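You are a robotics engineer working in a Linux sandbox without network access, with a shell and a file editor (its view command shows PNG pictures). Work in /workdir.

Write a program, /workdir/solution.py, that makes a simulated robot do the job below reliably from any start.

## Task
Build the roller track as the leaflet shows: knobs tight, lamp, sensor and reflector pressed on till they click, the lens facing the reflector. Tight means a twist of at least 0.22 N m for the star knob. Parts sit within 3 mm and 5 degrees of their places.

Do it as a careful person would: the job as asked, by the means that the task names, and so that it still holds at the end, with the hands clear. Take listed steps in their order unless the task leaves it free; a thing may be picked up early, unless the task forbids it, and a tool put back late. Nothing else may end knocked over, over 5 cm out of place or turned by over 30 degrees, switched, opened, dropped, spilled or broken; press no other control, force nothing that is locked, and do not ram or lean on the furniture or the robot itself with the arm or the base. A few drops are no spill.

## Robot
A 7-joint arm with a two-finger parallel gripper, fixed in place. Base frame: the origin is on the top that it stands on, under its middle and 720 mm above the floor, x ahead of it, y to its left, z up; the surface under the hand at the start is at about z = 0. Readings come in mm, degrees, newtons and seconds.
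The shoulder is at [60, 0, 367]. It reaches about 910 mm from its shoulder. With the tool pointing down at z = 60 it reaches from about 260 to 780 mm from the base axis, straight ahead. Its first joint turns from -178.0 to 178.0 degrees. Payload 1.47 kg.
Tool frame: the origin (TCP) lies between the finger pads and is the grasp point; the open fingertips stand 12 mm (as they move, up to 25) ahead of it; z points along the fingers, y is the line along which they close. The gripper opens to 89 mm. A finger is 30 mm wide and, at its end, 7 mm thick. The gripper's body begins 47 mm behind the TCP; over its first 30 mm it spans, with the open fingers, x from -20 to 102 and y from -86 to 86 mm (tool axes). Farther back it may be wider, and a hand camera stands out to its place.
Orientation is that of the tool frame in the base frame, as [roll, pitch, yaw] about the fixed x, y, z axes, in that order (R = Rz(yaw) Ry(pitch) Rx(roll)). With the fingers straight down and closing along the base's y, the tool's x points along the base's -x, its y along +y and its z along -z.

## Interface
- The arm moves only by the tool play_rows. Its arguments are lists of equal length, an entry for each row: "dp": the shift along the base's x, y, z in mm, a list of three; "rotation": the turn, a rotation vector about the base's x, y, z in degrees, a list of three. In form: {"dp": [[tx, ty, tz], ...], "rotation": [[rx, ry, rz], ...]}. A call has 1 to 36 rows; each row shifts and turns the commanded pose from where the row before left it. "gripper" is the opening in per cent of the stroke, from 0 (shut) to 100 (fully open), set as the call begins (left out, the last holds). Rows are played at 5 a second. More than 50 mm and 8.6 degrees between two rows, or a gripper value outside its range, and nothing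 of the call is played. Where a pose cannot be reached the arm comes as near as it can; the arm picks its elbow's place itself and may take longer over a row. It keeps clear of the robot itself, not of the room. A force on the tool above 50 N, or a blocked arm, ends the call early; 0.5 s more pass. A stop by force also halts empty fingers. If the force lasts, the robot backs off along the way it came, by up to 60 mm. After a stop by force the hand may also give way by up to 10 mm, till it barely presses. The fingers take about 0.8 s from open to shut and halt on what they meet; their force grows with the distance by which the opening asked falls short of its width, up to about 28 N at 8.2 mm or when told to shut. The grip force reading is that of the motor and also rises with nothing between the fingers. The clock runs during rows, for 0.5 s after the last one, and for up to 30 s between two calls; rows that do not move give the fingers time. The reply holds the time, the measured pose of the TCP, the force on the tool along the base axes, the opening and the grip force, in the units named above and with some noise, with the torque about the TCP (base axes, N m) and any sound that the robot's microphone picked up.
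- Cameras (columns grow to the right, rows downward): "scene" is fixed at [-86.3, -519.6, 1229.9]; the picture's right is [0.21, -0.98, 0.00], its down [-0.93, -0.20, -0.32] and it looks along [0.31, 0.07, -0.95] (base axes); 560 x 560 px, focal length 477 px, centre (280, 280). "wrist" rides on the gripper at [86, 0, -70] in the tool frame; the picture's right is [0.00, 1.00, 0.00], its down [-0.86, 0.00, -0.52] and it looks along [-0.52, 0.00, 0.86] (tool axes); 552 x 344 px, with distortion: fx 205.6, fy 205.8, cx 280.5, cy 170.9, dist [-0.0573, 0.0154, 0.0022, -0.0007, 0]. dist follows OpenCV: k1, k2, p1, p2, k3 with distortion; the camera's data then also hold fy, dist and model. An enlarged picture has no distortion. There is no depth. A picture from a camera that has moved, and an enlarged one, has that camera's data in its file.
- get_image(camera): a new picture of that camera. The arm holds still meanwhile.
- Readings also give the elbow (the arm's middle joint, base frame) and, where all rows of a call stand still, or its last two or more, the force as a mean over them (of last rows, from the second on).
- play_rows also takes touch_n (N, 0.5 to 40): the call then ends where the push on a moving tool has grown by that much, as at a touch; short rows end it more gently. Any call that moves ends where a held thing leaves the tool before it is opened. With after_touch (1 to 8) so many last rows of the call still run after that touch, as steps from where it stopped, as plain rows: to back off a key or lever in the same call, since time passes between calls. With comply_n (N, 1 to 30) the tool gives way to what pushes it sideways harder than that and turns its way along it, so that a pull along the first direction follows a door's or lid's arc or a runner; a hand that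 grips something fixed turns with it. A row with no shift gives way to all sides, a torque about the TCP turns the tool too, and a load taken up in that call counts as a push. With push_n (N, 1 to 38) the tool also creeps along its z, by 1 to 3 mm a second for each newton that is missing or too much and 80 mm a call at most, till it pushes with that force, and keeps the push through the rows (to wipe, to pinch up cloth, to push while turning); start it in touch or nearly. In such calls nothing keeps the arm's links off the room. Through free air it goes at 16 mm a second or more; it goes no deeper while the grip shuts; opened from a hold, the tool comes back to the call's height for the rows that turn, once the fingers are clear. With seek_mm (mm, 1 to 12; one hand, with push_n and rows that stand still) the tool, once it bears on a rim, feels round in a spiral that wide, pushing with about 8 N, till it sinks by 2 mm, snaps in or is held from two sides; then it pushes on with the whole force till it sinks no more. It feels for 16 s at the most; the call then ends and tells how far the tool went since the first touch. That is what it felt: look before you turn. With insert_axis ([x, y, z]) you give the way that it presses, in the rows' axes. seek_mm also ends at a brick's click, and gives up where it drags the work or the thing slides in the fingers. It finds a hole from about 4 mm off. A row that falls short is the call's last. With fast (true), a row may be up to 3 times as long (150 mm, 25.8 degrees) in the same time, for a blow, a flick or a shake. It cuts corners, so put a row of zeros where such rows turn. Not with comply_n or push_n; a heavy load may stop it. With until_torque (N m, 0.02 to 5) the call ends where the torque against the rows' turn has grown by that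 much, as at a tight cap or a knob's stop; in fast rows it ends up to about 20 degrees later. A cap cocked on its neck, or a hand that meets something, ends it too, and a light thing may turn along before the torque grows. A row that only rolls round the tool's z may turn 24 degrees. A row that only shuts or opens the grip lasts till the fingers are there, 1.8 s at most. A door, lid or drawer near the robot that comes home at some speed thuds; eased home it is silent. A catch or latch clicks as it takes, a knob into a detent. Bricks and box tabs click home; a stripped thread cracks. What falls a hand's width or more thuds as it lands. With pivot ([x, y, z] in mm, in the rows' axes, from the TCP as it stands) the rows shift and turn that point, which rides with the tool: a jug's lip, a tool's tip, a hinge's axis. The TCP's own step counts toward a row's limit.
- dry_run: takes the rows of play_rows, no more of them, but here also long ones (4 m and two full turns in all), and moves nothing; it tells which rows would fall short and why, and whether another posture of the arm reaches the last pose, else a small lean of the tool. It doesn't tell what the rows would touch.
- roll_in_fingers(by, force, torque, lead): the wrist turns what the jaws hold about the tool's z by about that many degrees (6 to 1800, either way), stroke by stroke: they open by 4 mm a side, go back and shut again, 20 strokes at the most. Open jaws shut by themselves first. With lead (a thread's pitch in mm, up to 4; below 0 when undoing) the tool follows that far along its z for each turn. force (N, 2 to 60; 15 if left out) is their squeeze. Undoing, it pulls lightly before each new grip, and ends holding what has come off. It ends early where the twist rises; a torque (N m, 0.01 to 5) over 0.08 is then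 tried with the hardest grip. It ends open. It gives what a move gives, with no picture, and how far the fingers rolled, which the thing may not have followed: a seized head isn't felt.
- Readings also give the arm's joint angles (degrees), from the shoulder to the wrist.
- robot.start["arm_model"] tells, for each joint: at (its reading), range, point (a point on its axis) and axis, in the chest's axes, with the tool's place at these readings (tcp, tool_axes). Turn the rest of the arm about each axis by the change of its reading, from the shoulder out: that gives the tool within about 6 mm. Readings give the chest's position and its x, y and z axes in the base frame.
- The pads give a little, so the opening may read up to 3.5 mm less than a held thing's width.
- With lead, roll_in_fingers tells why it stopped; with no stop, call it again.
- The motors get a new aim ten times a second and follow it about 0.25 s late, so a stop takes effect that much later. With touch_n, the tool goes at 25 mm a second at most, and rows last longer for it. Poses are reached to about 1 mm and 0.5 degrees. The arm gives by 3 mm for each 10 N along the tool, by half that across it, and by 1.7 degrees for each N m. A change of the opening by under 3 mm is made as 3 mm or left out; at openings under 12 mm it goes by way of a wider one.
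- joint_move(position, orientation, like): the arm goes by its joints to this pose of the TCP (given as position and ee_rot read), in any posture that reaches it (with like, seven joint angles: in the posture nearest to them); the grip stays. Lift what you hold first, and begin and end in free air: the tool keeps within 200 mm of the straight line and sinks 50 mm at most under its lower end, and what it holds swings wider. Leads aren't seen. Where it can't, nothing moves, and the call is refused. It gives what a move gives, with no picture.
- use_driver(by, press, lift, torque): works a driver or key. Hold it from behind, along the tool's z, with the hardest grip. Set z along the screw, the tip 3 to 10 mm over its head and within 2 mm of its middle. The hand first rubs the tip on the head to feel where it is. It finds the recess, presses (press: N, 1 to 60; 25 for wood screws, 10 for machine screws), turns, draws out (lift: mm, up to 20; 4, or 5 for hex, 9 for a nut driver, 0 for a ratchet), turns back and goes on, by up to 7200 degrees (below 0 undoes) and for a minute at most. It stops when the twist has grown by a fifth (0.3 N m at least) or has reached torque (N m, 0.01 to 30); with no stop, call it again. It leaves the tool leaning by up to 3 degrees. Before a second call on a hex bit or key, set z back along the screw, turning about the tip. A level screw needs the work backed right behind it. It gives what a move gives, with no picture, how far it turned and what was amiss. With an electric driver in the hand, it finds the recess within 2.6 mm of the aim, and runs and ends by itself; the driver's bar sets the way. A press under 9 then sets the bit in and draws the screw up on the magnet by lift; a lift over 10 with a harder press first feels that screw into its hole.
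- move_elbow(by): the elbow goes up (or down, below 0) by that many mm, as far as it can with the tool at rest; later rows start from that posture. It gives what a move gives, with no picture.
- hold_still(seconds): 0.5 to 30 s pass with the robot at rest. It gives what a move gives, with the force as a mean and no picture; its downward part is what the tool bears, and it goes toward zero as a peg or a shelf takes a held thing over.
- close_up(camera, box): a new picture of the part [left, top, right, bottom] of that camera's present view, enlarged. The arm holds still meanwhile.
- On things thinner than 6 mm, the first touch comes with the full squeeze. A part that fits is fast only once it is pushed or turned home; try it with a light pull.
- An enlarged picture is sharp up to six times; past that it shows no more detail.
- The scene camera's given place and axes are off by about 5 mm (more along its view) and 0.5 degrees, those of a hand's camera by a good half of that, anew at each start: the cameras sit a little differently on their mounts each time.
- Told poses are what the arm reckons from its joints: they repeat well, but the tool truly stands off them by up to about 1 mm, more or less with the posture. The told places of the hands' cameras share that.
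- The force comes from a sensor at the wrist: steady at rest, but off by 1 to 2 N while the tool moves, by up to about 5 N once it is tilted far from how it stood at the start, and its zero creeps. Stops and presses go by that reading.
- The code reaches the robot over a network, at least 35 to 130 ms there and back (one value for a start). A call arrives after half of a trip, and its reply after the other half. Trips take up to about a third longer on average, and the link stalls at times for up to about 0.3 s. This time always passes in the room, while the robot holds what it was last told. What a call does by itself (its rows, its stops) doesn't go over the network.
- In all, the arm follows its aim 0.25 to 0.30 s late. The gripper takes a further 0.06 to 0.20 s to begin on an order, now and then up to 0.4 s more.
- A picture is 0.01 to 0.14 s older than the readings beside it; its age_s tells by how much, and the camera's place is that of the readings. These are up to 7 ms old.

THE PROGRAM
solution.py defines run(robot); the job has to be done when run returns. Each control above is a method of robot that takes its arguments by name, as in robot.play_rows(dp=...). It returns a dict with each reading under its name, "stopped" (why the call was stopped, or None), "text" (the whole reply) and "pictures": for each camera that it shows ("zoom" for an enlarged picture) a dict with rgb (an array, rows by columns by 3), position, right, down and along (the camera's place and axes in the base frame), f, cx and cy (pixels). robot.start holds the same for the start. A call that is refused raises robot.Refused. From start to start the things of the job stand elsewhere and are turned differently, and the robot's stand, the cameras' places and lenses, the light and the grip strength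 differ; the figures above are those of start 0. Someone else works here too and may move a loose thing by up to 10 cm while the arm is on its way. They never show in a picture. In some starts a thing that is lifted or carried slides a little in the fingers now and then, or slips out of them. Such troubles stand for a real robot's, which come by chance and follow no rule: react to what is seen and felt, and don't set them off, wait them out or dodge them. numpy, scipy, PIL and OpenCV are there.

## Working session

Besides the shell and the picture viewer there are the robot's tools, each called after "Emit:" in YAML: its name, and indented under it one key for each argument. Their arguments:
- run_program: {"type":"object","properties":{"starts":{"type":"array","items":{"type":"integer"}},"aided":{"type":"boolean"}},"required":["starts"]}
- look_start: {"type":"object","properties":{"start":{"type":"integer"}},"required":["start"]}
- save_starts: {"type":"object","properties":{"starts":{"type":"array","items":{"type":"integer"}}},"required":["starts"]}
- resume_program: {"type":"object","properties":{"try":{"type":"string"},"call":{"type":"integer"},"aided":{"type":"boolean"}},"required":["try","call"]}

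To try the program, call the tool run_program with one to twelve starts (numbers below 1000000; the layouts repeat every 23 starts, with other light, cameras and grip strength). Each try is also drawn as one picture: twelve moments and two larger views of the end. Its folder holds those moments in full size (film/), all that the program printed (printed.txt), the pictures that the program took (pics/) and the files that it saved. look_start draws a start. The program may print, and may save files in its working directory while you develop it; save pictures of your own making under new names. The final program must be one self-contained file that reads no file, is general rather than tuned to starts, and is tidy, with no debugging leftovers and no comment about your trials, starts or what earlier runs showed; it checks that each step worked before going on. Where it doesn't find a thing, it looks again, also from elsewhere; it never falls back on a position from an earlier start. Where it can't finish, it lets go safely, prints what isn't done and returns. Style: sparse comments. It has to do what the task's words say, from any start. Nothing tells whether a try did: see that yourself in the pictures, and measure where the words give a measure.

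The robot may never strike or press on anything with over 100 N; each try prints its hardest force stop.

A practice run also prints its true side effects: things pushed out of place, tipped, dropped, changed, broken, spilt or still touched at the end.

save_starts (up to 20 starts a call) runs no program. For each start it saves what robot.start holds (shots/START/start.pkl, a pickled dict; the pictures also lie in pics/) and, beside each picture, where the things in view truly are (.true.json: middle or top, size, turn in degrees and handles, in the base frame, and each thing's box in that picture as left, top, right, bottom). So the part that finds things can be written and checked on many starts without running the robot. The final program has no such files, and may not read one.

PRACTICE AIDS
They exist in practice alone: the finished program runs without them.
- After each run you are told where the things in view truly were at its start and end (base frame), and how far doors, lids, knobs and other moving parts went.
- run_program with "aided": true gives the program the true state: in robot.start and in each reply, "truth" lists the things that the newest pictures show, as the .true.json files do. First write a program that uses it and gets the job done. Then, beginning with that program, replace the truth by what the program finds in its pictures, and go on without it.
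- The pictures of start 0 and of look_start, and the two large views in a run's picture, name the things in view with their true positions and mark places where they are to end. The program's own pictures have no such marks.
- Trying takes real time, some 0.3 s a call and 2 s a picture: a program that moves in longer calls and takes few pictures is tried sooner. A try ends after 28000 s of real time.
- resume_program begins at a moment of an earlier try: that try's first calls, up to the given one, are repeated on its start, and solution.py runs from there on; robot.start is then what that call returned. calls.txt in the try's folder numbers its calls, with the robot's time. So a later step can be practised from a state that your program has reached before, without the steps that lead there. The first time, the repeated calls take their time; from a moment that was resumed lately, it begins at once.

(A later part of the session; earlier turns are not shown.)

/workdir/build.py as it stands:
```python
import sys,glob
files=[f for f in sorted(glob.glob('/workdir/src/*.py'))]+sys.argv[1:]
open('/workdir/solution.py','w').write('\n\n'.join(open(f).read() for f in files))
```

View /workdir/runs/031_start70/film.png

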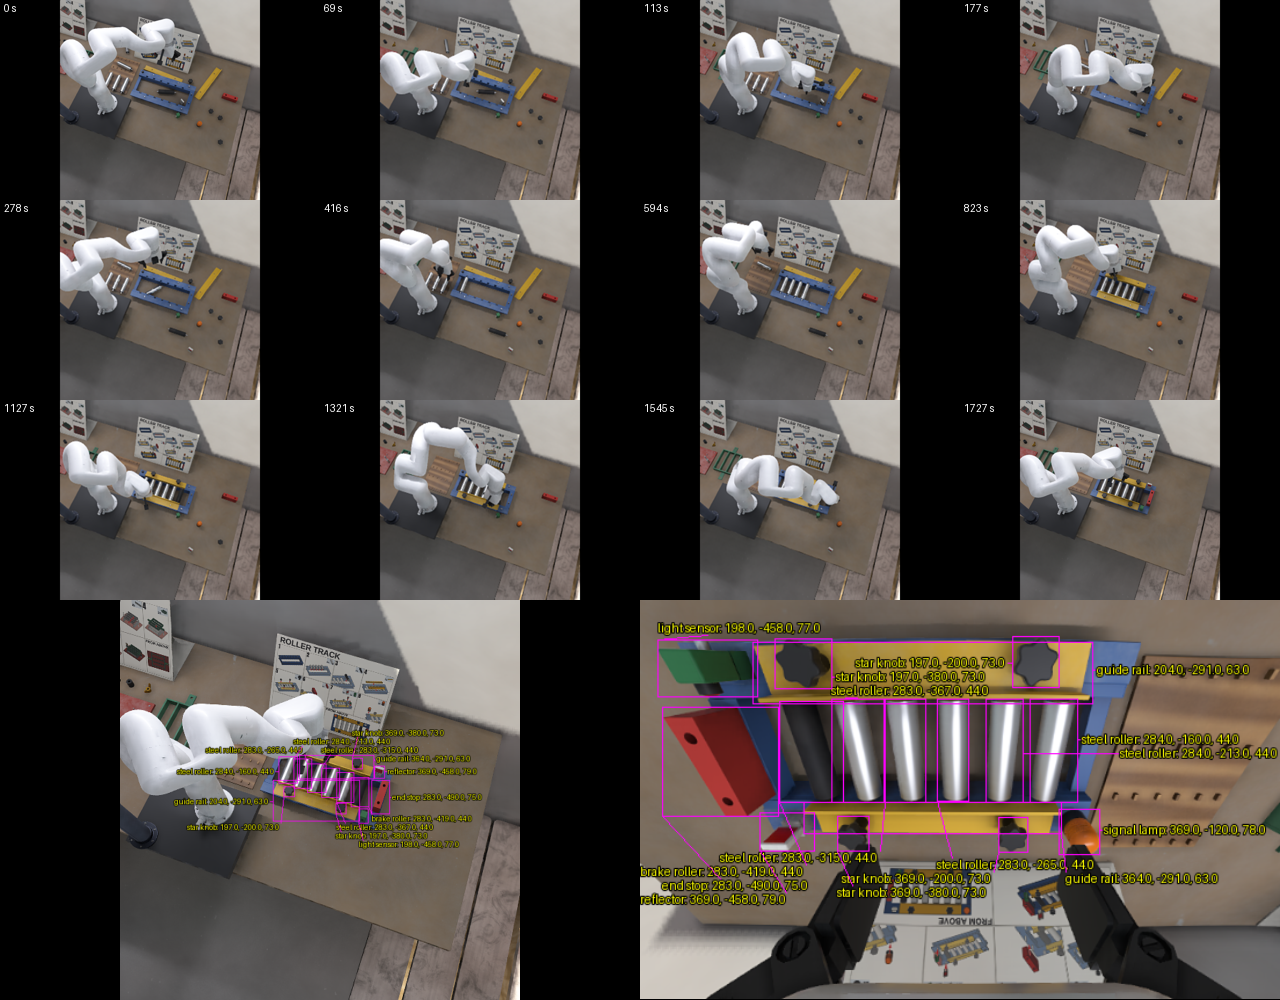

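```bash
cd /workdir && for r in 026 027 028 029 030; do grep -H -o "^    \. [0-9.]* .*" runs/${r}_start*/log.txt | grep -i "above 50\|50 N\|blocked\|force on" | cut -c1-330; done; cat runs/0{28,29,30}_start*/log.txt | grep -o "\] [a-zA-Z][^{]*" | sed 's/[0-9.]\+/N/g' | sort | uniq -c | sort -rn | head -20
```

```text
runs/027_start35/log.txt:    . 162.3 play_ [-0.2 -0.6 -65.6] {'touch_n': 4} p[99.3 341.6 46.0] r[179.7 12.1 30.1] F[0.1 0.3 0.9] T[0.0 -0.01 0.0] w30.0/25.8 q[45 26 30 146 -13 21 56] stopped in row 10: the force on the tool changed by as much as was asked; the commanded pose now lies on the row's line as far along as the tool go
runs/027_start35/log.txt:    . 211.5 play_ [-0.6 -0.3 -42.7] {'touch_n': 4} p[285.1 140.1 61.2] r[179.9 0.9 0.0] F[0.0 0.0 -0.8] T[0.02 -0.01 -0.01] w29.7/26.0 q[21 10 7 168 -13 4 40] stopped in row 16: the force on the tool changed by as much as was asked; the commanded pose now lies on the row's line as far along as the tool g
runs/027_start35/log.txt:    . 258.8 play_ [-0.5 -0.5 -41.8] {'touch_n': 4} p[284.1 87.6 60.4] r[-179.6 0.5 -0.1] F[-0.5 0.5 -1.3] T[-0.04 -0.07 0.01] w29.7/25.9 q[14 8 4 173 -7 0 26] stopped in row 16: the force on the tool changed by as much as was asked; the commanded pose now lies on the row's line as far along as the tool g
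runs/027_start35/log.txt:    . 305.1 play_ [-0.7 0.4 -42.1] {'touch_n': 4} p[286.5 35.8 60.4] r[179.8 5.9 -0.3] F[0.4 0.5 2.2] T[-0.03 0.25 0.0] w29.7/26.2 q[1 6 7 171 -1 8 9] stopped in row 16: the force on the tool changed by as much as was asked; the commanded pose now lies on the row's line as far along as the tool got {'sto
runs/027_start35/log.txt:    . 348.2 play_ [-0.2 -0.5 -41.9] {'touch_n': 4} p[285.9 -16.0 59.8] r[180.0 6.3 -0.2] F[-0.3 0.5 -1.3] T[-0.08 -0.03 0.01] w29.7/26.2 q[-5 6 0 171 -3 9 -1] stopped in row 16: the force on the tool changed by as much as was asked; the commanded pose now lies on the row's line as far along as the tool g
runs/027_start35/log.txt:    . 418.6 play_ [-0.3 0.6 -42.1] {'touch_n': 4} p[286.2 -68.6 61.4] r[-179.9 5.7 0.0] F[0.2 0.7 -1.6] T[-0.04 0.02 -0.01] w30.0/25.9 q[4 7 -18 170 7 9 -20] stopped in row 16: the force on the tool changed by as much as was asked; the commanded pose now lies on the row's line as far along as the tool go
runs/027_start35/log.txt:    . 676.9 play_ [0.5 -0.3 -44.6] {'touch_n': 6} p[351.1 495.9 50.1] r[179.6 1.3 177.5] F[0.2 -0.3 1.5] T[-0.05 0.05 0.0] w51.5/0.0 q[43 46 18 101 -25 35 -101] stopped in row 5: the force on the tool changed by as much as was asked; the commanded pose now lies on the row's line as far along as the tool 
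runs/027_start35/log.txt:    . 724.7 play_ [-1.9 -0.1 -44.7] {'touch_n': 6} p[353.3 495.5 50.6] r[-179.6 0.9 -2.5] F[-0.2 0.7 -0.4] T[-0.09 0.0 0.0] w51.5/0.1 q[72 46 -14 100 19 36 49] stopped in row 5: the force on the tool changed by as much as was asked; the commanded pose now lies on the row's line as far along as the tool g
runs/027_start35/log.txt:    . 776.6 play_ [-0.8 0.5 -44.4] {'touch_n': 6} p[366.9 494.7 49.9] r[-179.9 1.2 -2.7] F[-0.7 -0.4 1.5] T[-0.03 0.03 0.01] w51.5/0.0 q[68 47 -11 98 16 37 50] stopped in row 5: the force on the tool changed by as much as was asked; the commanded pose now lies on the row's line as far along as the tool g
runs/027_start35/log.txt:    . 822.0 play_ [-0.6 0.2 -45.0] {'touch_n': 6} p[337.7 496.4 49.9] r[-179.8 0.3 -2.8] F[1.1 -0.5 1.0] T[-0.03 0.08 -0.03] w51.5/0.1 q[65 44 -4 103 6 33 59] stopped in row 5: the force on the tool changed by as much as was asked; the commanded pose now lies on the row's line as far along as the tool go
runs/027_start35/log.txt:    . 876.8 play_ [1.2 0.3 -45.1] {'touch_n': 6} p[336.5 496.7 50.5] r[179.6 1.1 177.3] F[0.5 0.9 -1.0] T[-0.15 0.09 0.0] w51.5/0.1 q[41 46 21 103 -28 35 -98] stopped in row 5: the force on the tool changed by as much as was asked; the commanded pose now lies on the row's line as far along as the tool go
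runs/027_start35/log.txt:    . 930.5 play_ [1.4 0.4 -44.5] {'touch_n': 6} p[367.3 494.7 50.4] r[179.8 1.6 177.0] F[0.0 0.0 0.5] T[-0.11 -0.01 0.0] w51.5/0.0 q[43 47 17 100 -24 36 -103] stopped in row 5: the force on the tool changed by as much as was asked; the commanded pose now lies on the row's line as far along as the tool g
runs/027_start35/log.txt:    . 975.3 play_ [14.2 -0.7 -42.3] {'touch_n': 6} p[339.9 496.9 53.9] r[179.7 18.7 177.0] F[1.1 0.3 -0.1] T[-0.06 0.05 -0.05] w51.5/0.1 q[63 42 1 108 -40 28 -79] stopped in row 5: the force on the tool changed by as much as was asked; the commanded pose now lies on the row's line as far along as the too
runs/027_start35/log.txt:    . 1019.9 play_ [0.7 -12.5 -42.1] {'touch_n': 6} p[351.8 507.6 55.7] r[-164.2 0.9 177.8] F[0.6 0.6 -1.1] T[-0.14 0.1 -0.04] w51.5/0.1 q[51 56 16 78 -23 63 -102] stopped in row 5: the force on the tool changed by as much as was asked; the commanded pose now lies on the row's line as far along as the to
runs/027_start37/log.txt:    . 116.1 play_ [0.3 0.5 -66.1] {'touch_n': 4} p[103.9 490.9 39.0] r[-179.9 0.2 89.9] F[0.2 0.2 -0.5] T[0.05 -0.02 -0.01] w24.1/28.3 q[72 37 11 121 -17 24 7] stopped in row 10: the force on the tool changed by as much as was asked; the commanded pose now lies on the row's line as far along as the tool 
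runs/027_start37/log.txt:    . 161.3 play_ [-0.0 -0.3 -65.5] {'touch_n': 4} p[-16.0 450.5 46.2] r[179.8 -0.1 89.7] F[-0.2 0.5 0.3] T[-0.03 -0.01 0.0] w30.1/27.6 q[81 32 16 129 -25 21 28] stopped in row 10: the force on the tool changed by as much as was asked; the commanded pose now lies on the row's line as far along as the too
runs/027_start37/log.txt:    . 209.1 play_ [0.0 0.0 -41.6] {'touch_n': 4} p[284.1 438.9 61.0] r[-179.5 0.8 0.1] F[0.0 0.3 -1.7] T[-0.04 -0.01 -0.01] w30.1/28.7 q[62 33 1 122 1 25 62] stopped in row 16: the force on the tool changed by as much as was asked; the commanded pose now lies on the row's line as far along as the tool go
runs/027_start37/log.txt:    . 253.4 play_ [-0.8 0.2 -41.5] {'touch_n': 4} p[283.3 387.3 60.1] r[-179.9 0.4 0.0] F[-0.4 -0.5 1.1] T[-0.02 0.21 0.03] w29.7/27.8 q[58 28 1 133 -1 20 60] stopped in row 16: the force on the tool changed by as much as was asked; the commanded pose now lies on the row's line as far along as the tool g
runs/027_start37/log.txt:    . 298.3 play_ [-0.8 -0.5 -42.1] {'touch_n': 4} p[283.9 335.6 61.4] r[-179.7 -0.1 -0.2] F[0.1 -0.1 -0.4] T[-0.01 -0.14 -0.02] w29.7/28.4 q[54 22 2 142 -2 15 58] stopped in row 16: the force on the tool changed by as much as was asked; the commanded pose now lies on the row's line as far along as the t
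runs/027_start37/log.txt:    . 340.2 play_ [-0.2 0.2 -42.8] {'touch_n': 4} p[283.3 283.5 60.8] r[179.9 0.0 -0.4] F[0.2 -0.1 -1.7] T[0.02 0.02 -0.01] w29.7/27.3 q[50 18 2 150 -3 11 54] stopped in row 16: the force on the tool changed by as much as was asked; the commanded pose now lies on the row's line as far along as the tool g
runs/027_start37/log.txt:    . 380.6 play_ [-0.4 -0.8 -42.8] {'touch_n': 4} p[284.5 232.2 64.3] r[180.0 0.5 -0.3] F[0.0 0.0 -1.6] T[0.01 -0.01 -0.02] w29.7/28.0 q[42 14 3 158 -3 9 48] stopped in row 17: the force on the tool changed by as much as was asked; the commanded pose now lies on the row's line as far along as the tool g
runs/027_start37/log.txt:    . 418.0 play_ [-0.7 -0.4 -42.4] {'touch_n': 4} p[284.9 179.5 61.0] r[179.9 0.1 -0.1] F[0.0 -0.1 -1.7] T[0.02 -0.01 -0.01] w30.1/27.7 q[35 11 2 164 -5 4 42] stopped in row 16: the force on the tool changed by as much as was asked; the commanded pose now lies on the row's line as far along as the tool 
runs/027_start37/log.txt:    . 454.4 play_ [0.4 0.1 -35.0] {'touch_n': 4} p[343.2 310.0 99.7] r[179.8 0.3 89.7] F[0.0 0.1 -1.5] T[0.18 0.02 -0.01] w3.8/26.2 q[42 18 5 139 -5 24 -38] stopped in row 9: the force on the tool changed by as much as was asked; the commanded pose now lies on the row's line as far along as the tool got 
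runs/027_start37/log.txt:    . 466.5 play_ [0.1 0.1 -35.2] {'touch_n': 4} p[343.5 309.3 99.9] r[-180.0 0.2 89.9] F[0.0 0.0 -1.6] T[0.2 0.02 -0.01] w3.8/26.0 q[42 18 5 139 -4 24 -39] stopped in row 8: the force on the tool changed by as much as was asked; the commanded pose now lies on the row's line as far along as the tool got 
runs/027_start37/log.txt:    . 478.5 play_ [0.1 -0.5 -34.8] {'touch_n': 4} p[343.9 308.0 101.5] r[180.0 -1.1 89.7] F[-0.1 -0.3 -0.8] T[0.11 -0.02 -0.02] w3.8/26.2 q[41 17 6 140 -2 22 -41] stopped in row 8: the force on the tool changed by as much as was asked; the commanded pose now lies on the row's line as far along as the too
runs/027_start37/log.txt:    . 490.2 play_ [-0.6 -0.6 -34.6] {'touch_n': 4} p[343.8 309.1 100.6] r[-179.9 -0.7 89.9] F[0.0 0.0 -1.7] T[0.2 0.03 -0.01] w3.8/26.1 q[41 17 5 140 -3 23 -41] stopped in row 7: the force on the tool changed by as much as was asked; the commanded pose now lies on the row's line as far along as the tool 
runs/027_start37/log.txt:    . 501.7 play_ [-0.7 -0.5 -35.3] {'touch_n': 4} p[345.0 307.0 100.9] r[-179.9 -1.2 89.8] F[0.0 0.1 -1.5] T[0.21 0.03 -0.02] w3.8/26.7 q[41 17 5 140 -2 22 -42] stopped in row 7: the force on the tool changed by as much as was asked; the commanded pose now lies on the row's line as far along as the tool
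runs/027_start37/log.txt:    . 513.2 play_ [0.2 0.1 -34.6] {'touch_n': 4} p[342.4 308.1 101.9] r[-180.0 -1.6 89.7] F[-0.3 -0.1 -1.5] T[0.23 -0.01 -0.02] w3.8/25.8 q[41 16 6 141 -1 22 -42] stopped in row 7: the force on the tool changed by as much as was asked; the commanded pose now lies on the row's line as far along as the too
runs/027_start37/log.txt:    . 565.6 play_ [0.6 0.1 -66.4] {'touch_n': 4} p[468.7 -82.1 41.2] r[179.8 -4.0 14.9] F[0.2 0.4 0.0] T[0.08 -0.28 0.0] w3.8/26.2 q[1 28 -8 140 30 10 -51] stopped in row 8: the force on the tool changed by as much as was asked; the commanded pose now lies on the row's line as far along as the tool got {
runs/027_start37/log.txt:    . 609.1 play_ [0.9 0.3 -35.0] {'touch_n': 4} p[343.9 309.2 85.0] r[179.7 -0.5 90.1] F[-0.1 0.0 -1.6] T[0.01 0.08 -0.05] w3.8/26.5 q[26 21 18 139 -18 21 -30] stopped in row 14: the force on the tool changed by as much as was asked; the commanded pose now lies on the row's line as far along as the tool
runs/027_start37/log.txt:    . 713.1 play_ [0.6 0.1 -35.0] {'touch_n': 4} p[223.9 312.2 86.1] r[180.0 5.9 89.6] F[-0.5 -0.2 -1.1] T[-0.08 -0.04 0.07] w3.8/26.4 q[70 14 -7 148 -2 24 -24] stopped in row 14: the force on the tool changed by as much as was asked; the commanded pose now lies on the row's line as far along as the tool
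runs/027_start37/log.txt:    . 752.9 play_ [0.0 0.1 -31.9] {'touch_n': 4} p[367.8 399.6 108.0] r[180.0 6.0 179.8] F[-0.1 0.0 0.4] T[0.04 -0.01 -0.01] w30.1/28.0 q[56 26 -3 124 -8 27 -119] stopped in row 10: the force on the tool changed by as much as was asked; the commanded pose now lies on the row's line as far along as the to
runs/027_start37/log.txt:    . 923.7 play_ [-0.1 -0.5 -32.3] {'touch_n': 4} p[369.6 219.6 108.9] r[-179.9 0.0 165.0] F[-0.1 0.0 0.9] T[0.02 -0.03 0.0] w30.1/28.2 q[42 11 -6 148 3 22 -132] stopped in row 10: the force on the tool changed by as much as was asked; the commanded pose now lies on the row's line as far along as the to
runs/027_start37/log.txt:    . 1092.1 play_ [-0.6 0.3 -32.0] {'touch_n': 4} p[197.6 399.7 108.2] r[179.7 0.3 -165.4] F[0.0 -0.4 1.0] T[0.03 0.0 -0.01] w30.1/27.8 q[54 17 16 139 -11 25 -116] stopped in row 10: the force on the tool changed by as much as was asked; the commanded pose now lies on the row's line as far along as the 
runs/027_start37/log.txt:    . 1263.8 play_ [0.4 0.4 -31.3] {'touch_n': 4} p[197.1 219.4 108.8] r[179.7 -0.1 179.7] F[-0.1 -0.2 1.2] T[0.03 0.03 -0.02] w32.5/28.2 q[54 -7 5 172 3 16 -124] stopped in row 10: the force on the tool changed by as much as was asked; the commanded pose now lies on the row's line as far along as the to
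runs/027_start37/log.txt:    . 1419.0 play_ [-0.1 0.1 -45.1] {'touch_n': 4} p[282.9 109.1 92.2] r[-179.8 0.0 -0.2] F[-0.1 0.3 1.0] T[-0.04 0.04 -0.02] w24.1/28.1 q[31 -3 -6 173 -1 10 26] stopped in row 17: the force on the tool changed by as much as was asked; the commanded pose now lies on the row's line as far along as the too
runs/027_start37/log.txt:    . 1452.0 play_ [0.1 -0.2 -33.4] {'touch_n': 4} p[367.9 144.1 112.3] r[-179.9 11.4 89.9] F[0.5 0.2 0.1] T[0.01 0.09 -0.03] w9.1/28.4 q[38 7 -9 150 -18 30 -45] stopped in row 9: the force on the tool changed by as much as was asked; the commanded pose now lies on the row's line as far along as the tool
runs/027_start37/log.txt:    . 1495.4 play_ [-0.8 -0.3 -34.4] {'touch_n': 4} p[199.1 141.4 97.3] r[-179.8 29.9 -0.3] F[0.6 0.2 1.0] T[0.0 0.03 0.02] w22.0/27.9 q[37 3 -4 162 23 44 12] stopped in row 13: the force on the tool changed by as much as was asked; the commanded pose now lies on the row's line as far along as the tool g
runs/027_start37/log.txt:    . 1537.7 play_ [-0.3 0.1 -30.8] {'touch_n': 4} p[371.8 482.4 102.0] r[179.9 12.2 59.7] F[0.3 0.1 0.2] T[0.02 0.09 -0.02] w30.1/27.5 q[54 46 4 86 -4 60 0] stopped in row 10: the force on the tool changed by as much as was asked; the commanded pose now lies on the row's line as far along as the tool go
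runs/027_start38/log.txt:    . 131.3 play_ [0.5 -0.2 -42.5] {'touch_n': 4} p[281.9 -159.5 60.2] r[-179.9 0.4 -0.2] F[0.2 -0.1 -1.2] T[0.02 0.03 0.01] w29.3/28.4 q[-5 12 -20 164 42 6 -66] stopped in row 16: the force on the tool changed by as much as was asked; the commanded pose now lies on the row's line as far along as the too
runs/027_start38/log.txt:    . 188.2 play_ [0.0 -0.4 -42.1] {'touch_n': 4} p[282.8 -211.6 60.4] r[180.0 0.6 -0.3] F[0.0 -0.2 -1.6] T[0.03 0.0 0.01] w29.6/27.7 q[-39 14 -3 160 3 7 -45] stopped in row 16: the force on the tool changed by as much as was asked; the commanded pose now lies on the row's line as far along as the tool g
runs/027_start38/log.txt:    . 241.5 play_ [-0.4 -0.7 -42.5] {'touch_n': 4} p[283.4 -263.3 58.7] r[-180.0 -0.1 0.2] F[0.2 -0.4 -1.2] T[0.01 0.0 -0.01] w29.6/28.0 q[-42 18 -6 153 11 9 -58] stopped in row 16: the force on the tool changed by as much as was asked; the commanded pose now lies on the row's line as far along as the to
runs/027_start38/log.txt:    . 293.8 play_ [-0.3 0.5 -41.5] {'touch_n': 4} p[289.4 -316.1 61.7] r[-179.9 18.3 0.1] F[0.8 -0.8 0.3] T[0.08 0.05 -0.01] w30.0/28.2 q[-39 26 -9 133 -17 35 -33] stopped in row 16: the force on the tool changed by as much as was asked; the commanded pose now lies on the row's line as far along as the t
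runs/027_start38/log.txt:    . 337.8 play_ [-0.4 -0.4 -41.8] {'touch_n': 4} p[287.7 -367.1 61.9] r[-179.9 12.3 0.0] F[0.3 -0.7 -1.4] T[0.09 0.03 -0.01] w30.0/27.8 q[-47 28 -8 129 -12 31 -43] stopped in row 16: the force on the tool changed by as much as was asked; the commanded pose now lies on the row's line as far along as the
runs/027_start38/log.txt:    . 442.5 play_ [0.0 0.1 -66.0] {'touch_n': 4} p[473.7 239.9 28.3] r[179.9 -44.3 -45.0] F[-1.5 -0.6 0.5] T[0.18 0.05 0.14] w7.6/28.6 q[59 44 -14 118 -61 40 148] stopped in row 9: the force on the tool changed by as much as was asked; the commanded pose now lies on the row's line as far along as the too
runs/027_start38/log.txt:    . 498.5 play_ [0.7 0.9 -42.6] {'touch_n': 4} p[283.8 -418.8 59.2] r[179.9 0.7 0.1] F[0.1 -1.7 -2.5] T[0.01 -0.07 0.07] w29.3/27.8 q[-47 32 -13 126 15 24 -72] stopped in row 16: the force on the tool changed by as much as was asked; the commanded pose now lies on the row's line as far along as the too
< truncated lines 47-614 >
... to
runs/030_start67/log.txt:    . 1835.1 play_ [-0.3 -0.6 -33.9] {'touch_n': 4} p[197.2 -457.5 97.6] r[-179.8 0.2 179.9] F[-0.2 -0.1 0.7] T[0.02 -0.02 -0.01] w22.1/28.2 q[-42 29 -30 126 28 31 87] stopped in row 13: the force on the tool changed by as much as was asked; the commanded pose now lies on the row's line as far along as t
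runs/030_start67/log.txt:    . 1925.4 play_ [-0.4 0.2 -66.6] {'touch_n': 4} p[75.1 -476.0 42.1] r[180.0 -31.1 -30.1] F[-0.7 0.2 0.9] T[0.04 -0.04 0.03] w30.0/27.9 q[-93 34 -1 126 81 29 -140] stopped in row 9: the force on the tool changed by as much as was asked; the commanded pose now lies on the row's line as far along as the 
runs/030_start67/log.txt:    . 2012.8 play_ [0.2 0.4 -30.4] {'touch_n': 4} p[369.3 -120.9 103.1] r[-180.0 0.0 90.0] F[-0.6 0.6 0.3] T[0.09 0.03 -0.01] w30.0/27.8 q[-28 6 6 157 -2 17 -110] stopped in row 9: the force on the tool changed by as much as was asked; the commanded pose now lies on the row's line as far along as the too
runs/030_start68/log.txt:    . 114.7 play_ [0.0 -0.2 -66.2] {'touch_n': 4} p[104.1 499.9 38.3] r[-179.9 -0.2 90.2] F[0.2 0.3 -1.9] T[-0.03 -0.02 0.0] w4.0/25.9 q[78 37 6 120 -9 23 1] stopped in row 10: the force on the tool changed by as much as was asked; the commanded pose now lies on the row's line as far along as the tool go
runs/030_start68/log.txt:    . 179.9 play_ [-0.5 -0.0 -42.7] {'touch_n': 4} p[283.5 439.4 60.7] r[-179.9 -0.7 -0.2] F[-0.1 0.0 -1.7] T[-0.01 -0.02 0.0] w30.0/27.3 q[74 33 -10 122 12 25 55] stopped in row 16: the force on the tool changed by as much as was asked; the commanded pose now lies on the row's line as far along as the t
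runs/030_start68/log.txt:    . 252.9 play_ [0.2 -0.2 -41.5] {'touch_n': 4} p[283.4 387.9 59.3] r[179.8 -0.7 -0.1] F[0.1 -0.2 -1.2] T[0.05 0.0 0.0] w29.6/27.6 q[71 28 -9 132 11 20 53] stopped in row 16: the force on the tool changed by as much as was asked; the commanded pose now lies on the row's line as far along as the tool go
runs/030_start68/log.txt:    . 373.2 play_ [-0.4 0.2 -41.5] {'touch_n': 4} p[283.3 335.1 59.3] r[179.6 -1.4 -179.8] F[0.0 -0.3 0.1] T[0.05 -0.06 0.0] w29.6/27.6 q[38 24 15 141 -16 17 -113] stopped in row 16: the force on the tool changed by as much as was asked; the commanded pose now lies on the row's line as far along as the t
runs/030_start68/log.txt:    . 490.1 play_ [0.1 0.4 -42.6] {'touch_n': 4} p[284.2 283.5 59.0] r[-179.6 -0.7 -0.2] F[0.0 -0.2 -1.1] T[0.04 -0.03 0.0] w29.6/27.5 q[70 20 -13 150 22 11 36] stopped in row 16: the force on the tool changed by as much as was asked; the commanded pose now lies on the row's line as far along as the tool
runs/030_start68/log.txt:    . 577.9 play_ [-0.4 0.3 -42.7] {'touch_n': 4} p[284.2 231.0 62.7] r[-180.0 -0.3 179.8] F[-0.3 -0.2 1.0] T[0.05 -0.14 0.01] w29.6/27.9 q[32 14 10 158 -16 9 -123] stopped in row 16: the force on the tool changed by as much as was asked; the commanded pose now lies on the row's line as far along as the 
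runs/030_start68/log.txt:    . 629.3 play_ [0.2 -0.5 -42.0] {'touch_n': 4} p[283.2 179.8 58.0] r[-179.8 -0.1 -0.4] F[-0.5 0.0 -1.3] T[0.0 -0.09 0.0] w30.0/27.6 q[44 12 -3 164 11 3 31] stopped in row 16: the force on the tool changed by as much as was asked; the commanded pose now lies on the row's line as far along as the tool g
runs/030_start68/log.txt:    . 673.2 play_ [-0.7 -0.9 -35.2] {'touch_n': 4} p[342.0 308.7 86.1] r[180.0 -0.5 89.9] F[-0.8 -0.1 -1.5] T[0.01 -0.1 0.0] w4.0/25.8 q[62 20 -13 140 13 21 -52] stopped in row 14: the force on the tool changed by as much as was asked; the commanded pose now lies on the row's line as far along as the too
runs/030_start68/log.txt:    . 748.4 play_ [-0.1 -0.3 -35.4] {'touch_n': 4} p[223.3 309.8 85.5] r[-179.8 -0.1 90.2] F[-0.5 -0.1 -1.0] T[0.03 -0.11 -0.01] w4.0/25.9 q[53 12 8 153 -5 15 -24] stopped in row 14: the force on the tool changed by as much as was asked; the commanded pose now lies on the row's line as far along as the t
runs/030_start68/log.txt:    . 814.9 play_ [-0.5 -0.0 -32.6] {'touch_n': 4} p[369.4 399.4 108.0] r[179.7 0.3 -180.0] F[-0.7 -0.5 1.0] T[0.03 -0.13 -0.03] w30.0/28.4 q[39 28 13 121 -11 32 -120] stopped in row 10: the force on the tool changed by as much as was asked; the commanded pose now lies on the row's line as far along as t
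runs/030_start68/log.txt:    . 999.0 play_ [-0.2 0.1 -32.3] {'touch_n': 4} p[369.8 219.5 109.3] r[179.8 0.2 164.8] F[0.2 -0.4 1.6] T[0.03 0.01 -0.01] w30.0/27.7 q[18 11 16 148 -8 22 -124] stopped in row 10: the force on the tool changed by as much as was asked; the commanded pose now lies on the row's line as far along as the to
runs/030_start68/log.txt:    . 1216.6 play_ [-0.3 -0.5 -31.7] {'touch_n': 4} p[193.2 399.3 111.0] r[-179.9 12.0 -164.8] F[0.4 -0.5 1.7] T[-0.01 0.11 -0.02] w30.0/27.4 q[35 18 36 140 -52 26 -79] stopped in row 9: the force on the tool changed by as much as was asked; the commanded pose now lies on the row's line as far along as t
runs/030_start68/log.txt:    . 1422.5 play_ [-0.4 0.3 -32.0] {'touch_n': 4} p[186.9 220.0 115.5] r[-179.8 24.1 180.0] F[1.0 0.5 1.1] T[0.0 0.06 -0.01] w30.0/28.1 q[49 -10 18 172 -68 20 -48] stopped in row 9: the force on the tool changed by as much as was asked; the commanded pose now lies on the row's line as far along as the t
runs/030_start68/log.txt:    . 1625.3 play_ [-0.2 -0.0 -45.3] {'touch_n': 4} p[283.8 109.3 95.1] r[180.0 0.3 -0.4] F[1.0 -0.1 -0.4] T[0.01 0.14 -0.01] w23.9/27.6 q[5 -4 24 173 9 12 20] stopped in row 18: the force on the tool changed by as much as was asked; the commanded pose now lies on the row's line as far along as the tool 
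runs/030_start68/log.txt:    . 1663.9 play_ [0.0 -0.0 -34.7] {'touch_n': 4} p[368.0 141.9 104.7] r[179.8 -0.2 89.8] F[-0.5 -0.4 1.8] T[0.02 0.19 -0.01] w8.8/28.1 q[11 6 13 156 -4 18 -62] stopped in row 13: the force on the tool changed by as much as was asked; the commanded pose now lies on the row's line as far along as the too
runs/030_start68/log.txt:    . 1711.1 play_ [-0.2 0.4 -65.6] {'touch_n': 4} p[103.4 343.6 44.7] r[-179.9 11.8 90.1] F[0.6 -0.7 2.7] T[0.14 0.1 -0.03] w22.1/27.9 q[55 26 24 142 -27 29 14] stopped in row 10: the force on the tool changed by as much as was asked; the commanded pose now lies on the row's line as far along as the too
runs/030_start68/log.txt:    . 1751.9 play_ [0.0 0.8 -34.5] {'touch_n': 4} p[198.0 141.9 97.4] r[-179.9 -12.1 -179.8] F[1.9 -2.5 -0.4] T[0.03 -0.03 0.0] w22.1/27.8 q[45 -10 -3 175 18 25 -155] stopped in row 13: the force on the tool changed by as much as was asked; the commanded pose now lies on the row's line as far along as th
runs/030_start68/log.txt:    . 1809.7 play_ [-0.7 0.1 -31.3] {'touch_n': 4} p[369.3 479.2 96.1] r[180.0 -0.1 -45.1] F[1.2 -0.8 1.5] T[0.15 0.17 -0.01] w30.0/27.8 q[37 41 23 103 -23 41 117] stopped in row 12: the force on the tool changed by as much as was asked; the commanded pose now lies on the row's line as far along as the t
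runs/030_start69/log.txt:    . 120.7 play_ [0.7 -0.0 -65.6] {'touch_n': 4} p[54.4 -582.2 46.1] r[179.9 0.0 -60.0] F[0.5 0.2 0.5] T[0.0 0.05 0.0] w21.9/27.6 q[-73 49 -20 98 25 37 -46] stopped in row 10: the force on the tool changed by as much as was asked; the commanded pose now lies on the row's line as far along as the tool go
runs/030_start69/log.txt:    . 205.7 play_ [-0.3 0.3 -65.9] {'touch_n': 4} p[-39.7 -401.4 46.6] r[179.9 6.0 -150.2] F[-0.2 0.3 0.1] T[-0.04 -0.03 0.01] w30.0/27.8 q[-75 31 -26 133 40 28 14] stopped in row 10: the force on the tool changed by as much as was asked; the commanded pose now lies on the row's line as far along as the 
runs/030_start69/log.txt:    . 275.1 play_ [-0.2 0.5 -42.5] {'touch_n': 4} p[233.6 -209.8 56.1] r[180.0 0.4 0.0] F[0.1 0.1 -1.7] T[0.0 0.0 0.02] w29.7/27.4 q[-43 12 -4 166 12 2 -59] stopped in row 16: the force on the tool changed by as much as was asked; the commanded pose now lies on the row's line as far along as the tool got
runs/030_start69/log.txt:    . 354.1 play_ [-0.1 0.1 -42.4] {'touch_n': 4} p[233.3 -262.0 61.3] r[180.0 0.4 -0.3] F[0.1 0.1 -2.0] T[0.01 0.01 0.01] w29.7/27.6 q[-45 14 -8 159 13 7 -66] stopped in row 16: the force on the tool changed by as much as was asked; the commanded pose now lies on the row's line as far along as the tool 
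runs/030_start69/log.txt:    . 445.3 play_ [0.5 -0.0 -42.0] {'touch_n': 4} p[234.1 -314.5 57.2] r[-179.8 4.2 179.9] F[0.8 -0.2 -0.4] T[0.02 0.09 0.01] w29.7/27.5 q[-68 19 7 152 11 7 108] stopped in row 16: the force on the tool changed by as much as was asked; the commanded pose now lies on the row's line as far along as the too
runs/030_start69/log.txt:    . 532.8 play_ [0.3 -0.6 -42.4] {'touch_n': 4} p[241.5 -366.2 61.7] r[-179.8 23.7 0.2] F[0.7 0.0 -0.1] T[-0.03 0.06 0.02] w30.0/27.7 q[-63 29 6 127 -34 43 -27] stopped in row 16: the force on the tool changed by as much as was asked; the commanded pose now lies on the row's line as far along as the to
runs/030_start69/log.txt:    . 680.4 play_ [-0.2 0.4 -41.6] {'touch_n': 4} p[241.3 -418.1 61.6] r[179.9 24.1 0.2] F[0.4 0.2 -0.3] T[-0.03 0.06 0.02] w30.0/27.7 q[-68 35 9 117 -37 47 -30] stopped in row 16: the force on the tool changed by as much as was asked; the commanded pose now lies on the row's line as far along as the too
runs/030_start69/log.txt:    . 755.2 play_ [-0.3 0.3 -42.1] {'touch_n': 4} p[234.5 -470.3 59.6] r[180.0 0.9 -0.5] F[0.0 0.6 -1.8] T[-0.06 0.04 0.01] w29.7/28.2 q[-84 35 14 119 -19 28 -55] stopped in row 17: the force on the tool changed by as much as was asked; the commanded pose now lies on the row's line as far along as the to
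runs/030_start69/log.txt:    . 802.6 play_ [-0.0 -1.1 -56.9] {'touch_n': 3} p[417.4 -750.4 32.3] r[-173.5 -41.8 -54.9] F[0.0 0.0 0.8] T[-0.06 -0.02 -0.04] w0.0/17.4 q[-73 94 23 31 2 19 -31] stopped in row 10: the force on the tool changed by as much as was asked; the commanded pose now lies on the row's line as far along as the 
runs/030_start69/log.txt:    . 875.8 play_ [-0.4 -0.4 -35.2] {'touch_n': 4} p[294.1 -340.2 86.2] r[179.9 -0.2 -89.9] F[0.4 0.1 -1.8] T[-0.02 0.09 0.01] w3.9/25.9 q[-47 19 -8 141 7 20 30] stopped in row 14: the force on the tool changed by as much as was asked; the commanded pose now lies on the row's line as far along as the too
runs/030_start69/log.txt:    . 990.2 play_ [0.8 0.5 -58.6] {'touch_n': 3} p[368.5 -370.5 28.3] r[-179.9 -0.1 179.3] F[0.5 0.3 0.6] T[-0.05 0.01 0.0] w0.0/21.8 q[-37 38 -12 123 20 21 116] stopped in row 10: the force on the tool changed by as much as was asked; the commanded pose now lies on the row's line as far along as the too
runs/030_start69/log.txt:    . 1051.9 play_ [-0.2 0.5 -34.6] {'touch_n': 4} p[173.3 -341.2 86.1] r[-179.8 0.5 -89.8] F[0.3 0.3 -1.1] T[-0.2 0.08 0.0] w3.9/26.4 q[-75 13 3 151 -1 16 19] stopped in row 14: the force on the tool changed by as much as was asked; the commanded pose now lies on the row's line as far along as the tool 
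runs/030_start69/log.txt:    . 1094.9 play_ [-0.3 0.1 -31.8] {'touch_n': 4} p[319.9 -250.6 114.0] r[-180.0 0.0 74.8] F[-0.3 0.5 0.3] T[-0.08 0.06 -0.01] w30.0/28.0 q[-68 8 22 152 -8 22 -113] stopped in row 9: the force on the tool changed by as much as was asked; the commanded pose now lies on the row's line as far along as the 
runs/030_start69/log.txt:    . 1281.9 play_ [0.2 0.3 -32.1] {'touch_n': 4} p[319.8 -430.1 114.1] r[179.7 -0.1 59.8] F[-0.1 0.4 -0.2] T[-0.08 0.06 -0.01] w30.0/27.4 q[-58 26 -1 121 1 32 -119] stopped in row 9: the force on the tool changed by as much as was asked; the commanded pose now lies on the row's line as far along as the 
runs/030_start69/log.txt:    . 1466.2 play_ [-1.1 -0.4 -31.6] {'touch_n': 4} p[148.4 -249.4 113.8] r[-180.0 0.0 60.3] F[-0.5 0.1 0.0] T[-0.04 0.06 -0.03] w30.0/27.4 q[-64 -8 -7 170 -3 17 -129] stopped in row 9: the force on the tool changed by as much as was asked; the commanded pose now lies on the row's line as far along as th
runs/030_start69/log.txt:    . 1653.0 play_ [0.3 -0.4 -32.8] {'touch_n': 4} p[146.8 -429.8 109.2] r[179.9 0.2 44.9] F[0.2 0.9 -0.2] T[-0.1 0.04 -0.06] w30.0/27.6 q[-66 19 -12 136 9 26 -130] stopped in row 10: the force on the tool changed by as much as was asked; the commanded pose now lies on the row's line as far along as the 
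runs/030_start69/log.txt:    . 1840.2 play_ [0.2 0.9 -45.7] {'touch_n': 4} p[233.6 -539.1 91.5] r[179.7 0.3 -0.3] F[0.5 -0.3 -1.9] T[-0.12 0.07 0.01] w24.0/27.5 q[-58 39 -16 105 16 38 -82] stopped in row 18: the force on the tool changed by as much as was asked; the commanded pose now lies on the row's line as far along as the t
runs/030_start69/log.txt:    . 1926.4 play_ [-0.2 0.1 -33.9] {'touch_n': 4} p[317.7 -506.1 111.4] r[179.8 6.3 89.9] F[-0.4 0.9 -0.6] T[-0.1 0.11 -0.04] w9.3/28.0 q[-81 36 20 110 -26 33 -134] stopped in row 10: the force on the tool changed by as much as was asked; the commanded pose now lies on the row's line as far along as the
runs/030_start69/log.txt:    . 1978.0 play_ [0.2 -0.1 -34.1] {'touch_n': 4} p[146.8 -507.7 98.4] r[-179.7 0.1 180.0] F[0.4 0.6 -0.3] T[-0.1 0.08 -0.02] w21.9/27.6 q[-64 31 -16 118 15 33 89] stopped in row 13: the force on the tool changed by as much as was asked; the commanded pose now lies on the row's line as far along as the 
runs/030_start69/log.txt:    . 2026.0 play_ [-0.2 -0.3 -30.8] {'touch_n': 4} p[312.9 -171.9 94.7] r[179.8 23.8 -165.2] F[1.1 1.4 0.7] T[-0.01 0.01 -0.03] w29.1/28.2 q[-51 5 16 160 92 17 40] stopped in row 13: the force on the tool changed by as much as was asked; the commanded pose now lies on the row's line as far along as the 
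    832 ] quality N tones N
    225 ] open N direct True z [-N -N -N] rest N
    151 ] open N direct True z [-N  N -N] rest N
    144 ] open N direct True z [ N -N -N] rest N
     89 ] r[N N N] F[N -N N] T[N N -N] wN/N q[-N -N -N N -N N -N]  
     87 ] r[-N N N] F[N N -N] T[-N N N] wN/N q[-N N N N -N N -N]  
     85 ] open N direct True z [ N  N -N] rest N
     78 ] r[N N N] F[N N -N] T[-N N N] wN/N q[-N N N N -N N -N]  
     74 ] r[-N N N] F[-N N -N] T[-N -N N] wN/N q[-N N N N -N N -N]  
     66 ] r[-N N N] F[N -N N] T[N N -N] wN/N q[-N -N -N N -N N -N]  
     57 ] r[-N N N] F[N N N] T[-N N N] wN/N q[-N N N N -N N -N]  
     57 ] r[-N N -N] F[N -N -N] T[N N N] wN/N q[-N N -N N N N N]  
     56 ] score N
     56 ] r[-N -N N] F[N N -N] T[-N N N] wN/N q[-N N N N -N N -N]  
     50 ] r[-N N N] F[-N N N] T[-N -N N] wN/N q[-N -N -N N -N N -N]  
     50 ] r[-N -N N] F[N N N] T[-N N N] wN/N q[-N N N N N N -N]  
     46 ] up [N N N] fill N score N others [(N, N), (N, N), (N, N), (N, N)]
     46 ] r[N -N N] F[N N N] T[-N N N] wN/N q[-N N N N -N N -N]  
     45 ] r[-N -N N] F[N -N -N] T[N N N] wN/N q[-N N N N -N N -N]  
     44 ] r[-N N N] F[-N N -N] T[-N -N N] wN/N q[-N -N -N N -N N -N]  
```

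View /workdir/runs/031_start73/film.png

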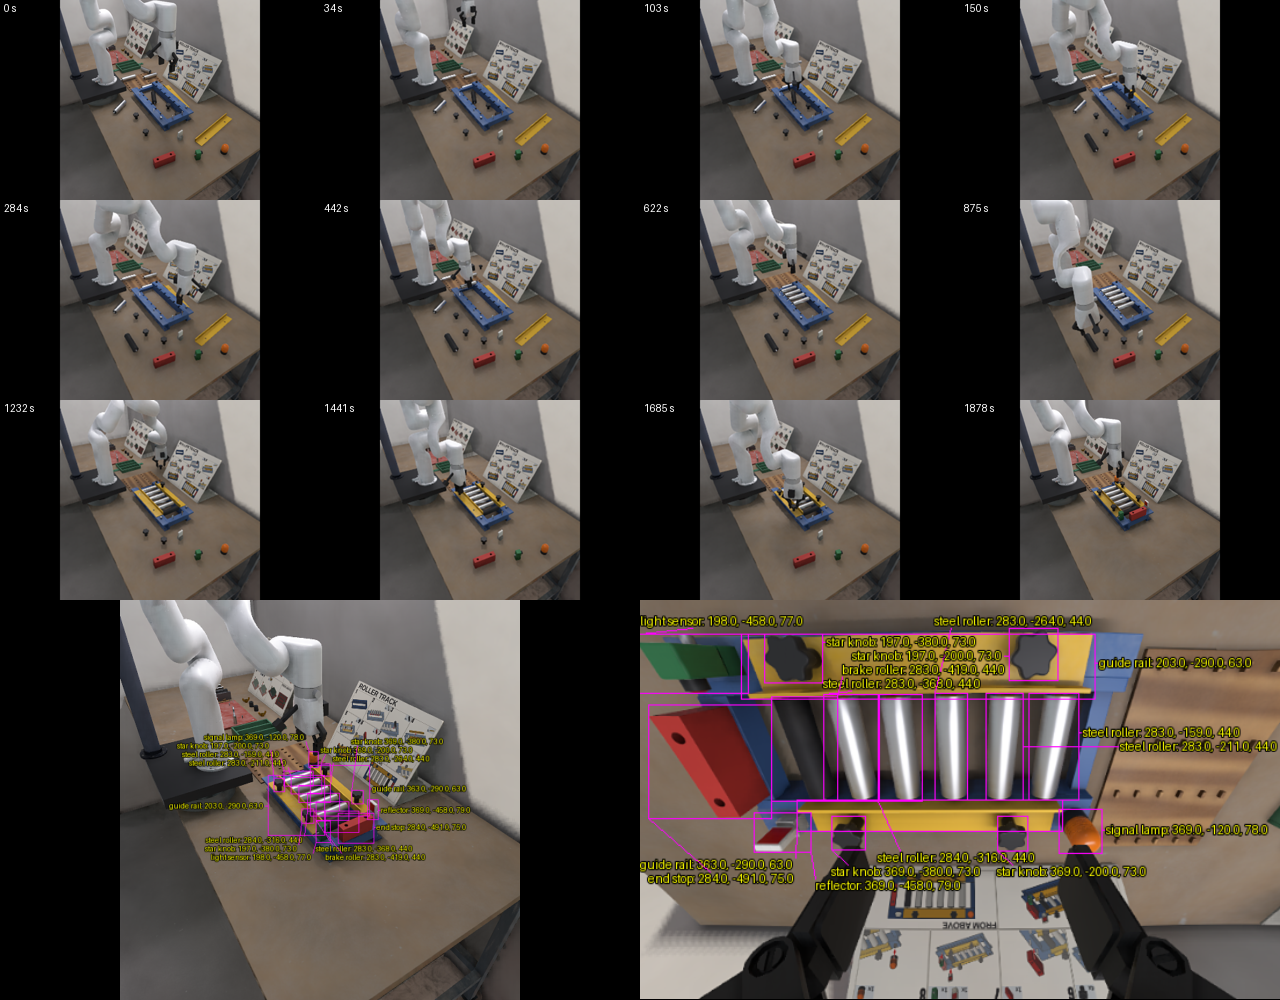

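```bash
cd /workdir && cat runs/0{25,26,27,28,29,30}_start*/log.txt | grep -o "stopped in row [0-9]*: .\{0,60\}" | sed 's/[0-9.]\+/N/g' | sort | uniq -c | sort -rn | head; grep -H "stopped" runs/0{26,27,28,29,30}_start*/log.txt | grep -v "changed by as much\|torque against\|twist" | cut -c1-300 | head -12
```

```text
    803 stopped in row N: the force on the tool changed by as much as was asked; the c
    306 stopped in row N: the torque grew by the amount asked; the commanded pose is n
     12 stopped in row N: the held thing left the tool; the commanded pose is now the 
      4 stopped in row N: the force on the tool passed its limit at N N (the readings
runs/027_start37/log.txt:    . 873.4 play_ [1.5 -2.3 -0.7] {'until_torque': 0.1} p[368.4 399.5 104.0] r[179.8 5.9 174.4] F[-0.4 2.5 0.7] T[0.04 -0.05 -0.13] w30.1/28.0 q[50 27 3 123 -14 27 -109] stopped in row 2: the torque grew by the amount asked; the commanded pose is now the measured one {'stopp
runs/027_start37/log.txt:    . 1045.9 play_ [-1.2 -1.0 -0.7] {'until_torque': 0.1} p[369.5 219.4 103.1] r[-180.0 -0.1 154.6] F[-0.2 0.4 0.2] T[0.08 -0.06 -0.12] w30.1/28.1 q[30 12 5 148 -3 21 -117] stopped in row 3: the torque grew by the amount asked; the commanded pose is now the measured one {'st
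runs/027_start37/log.txt:    . 1214.1 play_ [-0.2 -1.0 -0.7] {'until_torque': 0.1} p[197.6 399.7 104.0] r[179.9 0.2 -171.7] F[-0.2 0.1 0.5] T[0.03 0.07 -0.13] w30.4/28.0 q[43 19 26 138 -20 25 -103] stopped in row 2: the torque grew by the amount asked; the commanded pose is now the measured one {'st
runs/027_start37/log.txt:    . 1382.7 play_ [-0.6 0.0 -0.7] {'until_torque': 0.1} p[197.7 219.4 103.0] r[-179.8 -0.1 170.2] F[0.9 0.7 0.4] T[0.04 0.06 -0.19] w31.1/27.2 q[49 -5 10 171 4 14 -115] stopped in row 3: the torque grew by the amount asked; the commanded pose is now the measured one {'stopp
runs/027_start38/log.txt:    . 734.2 play_ [-0.4 -0.6 -0.7] {'until_torque': 0.1} p[369.3 -198.9 102.9] r[-180.0 0.1 71.9] F[-0.5 0.3 0.7] T[-0.01 -0.06 -0.1] w30.4/27.9 q[-38 10 5 150 -3 20 -102] stopped in row 3: the torque grew by the amount asked; the commanded pose is now the measured one {'sto
runs/027_start38/log.txt:    . 898.7 play_ [-1.0 -0.2 -0.7] {'until_torque': 0.1} p[369.5 -379.0 102.9] r[-179.9 -0.4 68.4] F[-0.1 -0.2 1.2] T[0.01 -0.09 -0.05] w30.0/27.4 q[-56 26 5 124 -4 30 -117] stopped in row 3: the torque grew by the amount asked; the commanded pose is now the measured one {'s
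runs/027_start38/log.txt:    . 1064.0 play_ [-1.2 -0.8 -0.7] {'until_torque': 0.1} p[197.4 -198.7 103.0] r[-179.7 0.2 69.2] F[-0.4 -1.3 1.0] T[0.12 0.09 -0.02] w30.0/28.2 q[-41 -8 -18 174 -13 14 -116] stopped in row 3: the torque grew by the amount asked; the commanded pose is now the measured one {
runs/027_start38/log.txt:    . 1220.3 play_ [0.8 0.9 -0.7] {'until_torque': 0.1} p[196.7 -380.0 103.2] r[179.8 0.1 46.5] F[1.2 -0.3 1.4] T[-0.02 0.05 -0.07] w30.0/28.0 q[-56 15 -13 143 9 22 -124] stopped in row 3: the torque grew by the amount asked; the commanded pose is now the measured one {'stop
runs/027_start39/log.txt:    . 402.0 play_ [0.0 0.0 75.0] {'touch_n': 12} p[74.4 411.6 103.4] r[-179.7 6.1 90.1] F[-0.3 0.0 -0.4] T[0.0 -0.06 0.0] w0.0/21.3 q[116 20 -27 135 17 34 -15] stopped in row 9: the held thing left the tool; the commanded pose is now the measured one {'stopped in row 9': 'th
runs/027_start39/log.txt:    . 765.6 play_ [0.3 -2.3 -0.7] {'until_torque': 0.1} p[368.3 100.8 103.5] r[-179.8 6.0 137.3] F[0.4 2.1 -0.2] T[0.1 -0.04 -0.17] w30.0/27.8 q[1 4 15 160 -26 15 -96] stopped in row 3: the torque grew by the amount asked; the commanded pose is now the measured one {'stopped
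runs/027_start39/log.txt:    . 927.8 play_ [0.3 0.7 -0.7] {'until_torque': 0.1} p[368.9 -80.8 103.3] r[-179.9 0.0 96.3] F[0.8 0.4 0.1] T[0.0 -0.05 -0.12] w30.0/28.2 q[-16 4 1 160 0 17 -111] stopped in row 3: the torque grew by the amount asked; the commanded pose is now the measured one {'stopped in
runs/027_start39/log.txt:    . 1155.8 play_ [10.6 -11.0 -0.3] {'until_torque': 0.1} p[196.8 108.6 105.0] r[179.8 24.1 92.9] F[-0.7 0.6 0.0] T[0.08 0.03 -0.16] w30.5/27.9 q[29 -10 26 172 -18 37 -23] stopped in row 3: the torque grew by the amount asked; the commanded pose is now the measured one {'st
```

```bash
cd /workdir && grep -H -B2 "passed its limit" runs/0{25,26,27,28,29,30}_start*/log.txt | cut -c1-290; python3 build.py; md5sum solution.py
```

```text
runs/029_start59/log.txt-  felt [ 2.79032457  1.44365543 -1.59173164]
runs/029_start59/log.txt-    . 1454.6 play_ [0.0 0.0 0.0] {'push_n': 12 'insert_axis': [0 0 -1]} p[363.8 -23.4 93.8] r[-179.9 19.5 -149.9] F[-1.06 -0.16 11.36] T[0.12 0.02 0.01] w30.0/28.0 q[98 -29 -100 166 65 -19 77]  
runs/029_start59/log.txt:    . 1457.5 play_ [0.0 0.0 0.0] {'push_n': 19 'insert_axis': [0 0 -1]} p[363.6 -22.8 92.5] r[179.8 19.6 -150.0] F[-1.0 1.05 18.17] T[0.14 -0.11 0.03] w29.5/27.5 q[98 -29 -100 166 64 -19 77] stopped in row 8: the force on the tool passed its limit at 50 N (the read
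runs/029_start59/log.txt:    . 1458.5 play_ [0.0 0.0 0.0] {'push_n': 25 'insert_axis': [0 0 -1]} p[363.5 -23.0 92.4] r[179.9 19.5 -149.9] F[-4.13 -2.69 13.96] T[0.05 0.02 -0.01] w29.5/27.8 q[98 -29 -100 166 64 -19 77] stopped in row 2: the force on the tool passed its limit at 50 N (the re
runs/029_start59/log.txt:    . 1459.6 play_ [0.0 0.0 0.0] {'push_n': 31 'insert_axis': [0 0 -1]} p[363.8 -23.3 92.7] r[180.0 19.5 -149.8] F[-3.76 -0.95 16.67] T[0.11 0.03 0.02] w29.5/27.7 q[98 -29 -100 166 64 -19 77] stopped in row 3: the force on the tool passed its limit at 50 N (the rea
runs/029_start59/log.txt:    . 1460.9 play_ [0.0 0.0 0.0] {'push_n': 37 'insert_axis': [0 0 -1]} p[364.0 -22.6 93.6] r[180.0 19.7 -149.7] F[-7.1 -2.22 27.57] T[0.21 -0.01 0.02] w29.5/28.0 q[98 -29 -100 166 64 -19 77] stopped in row 4: the force on the tool passed its limit at 52 N (the rea
6c0c431d82c3f89c3cdc3eeab18c2b36  solution.py
```

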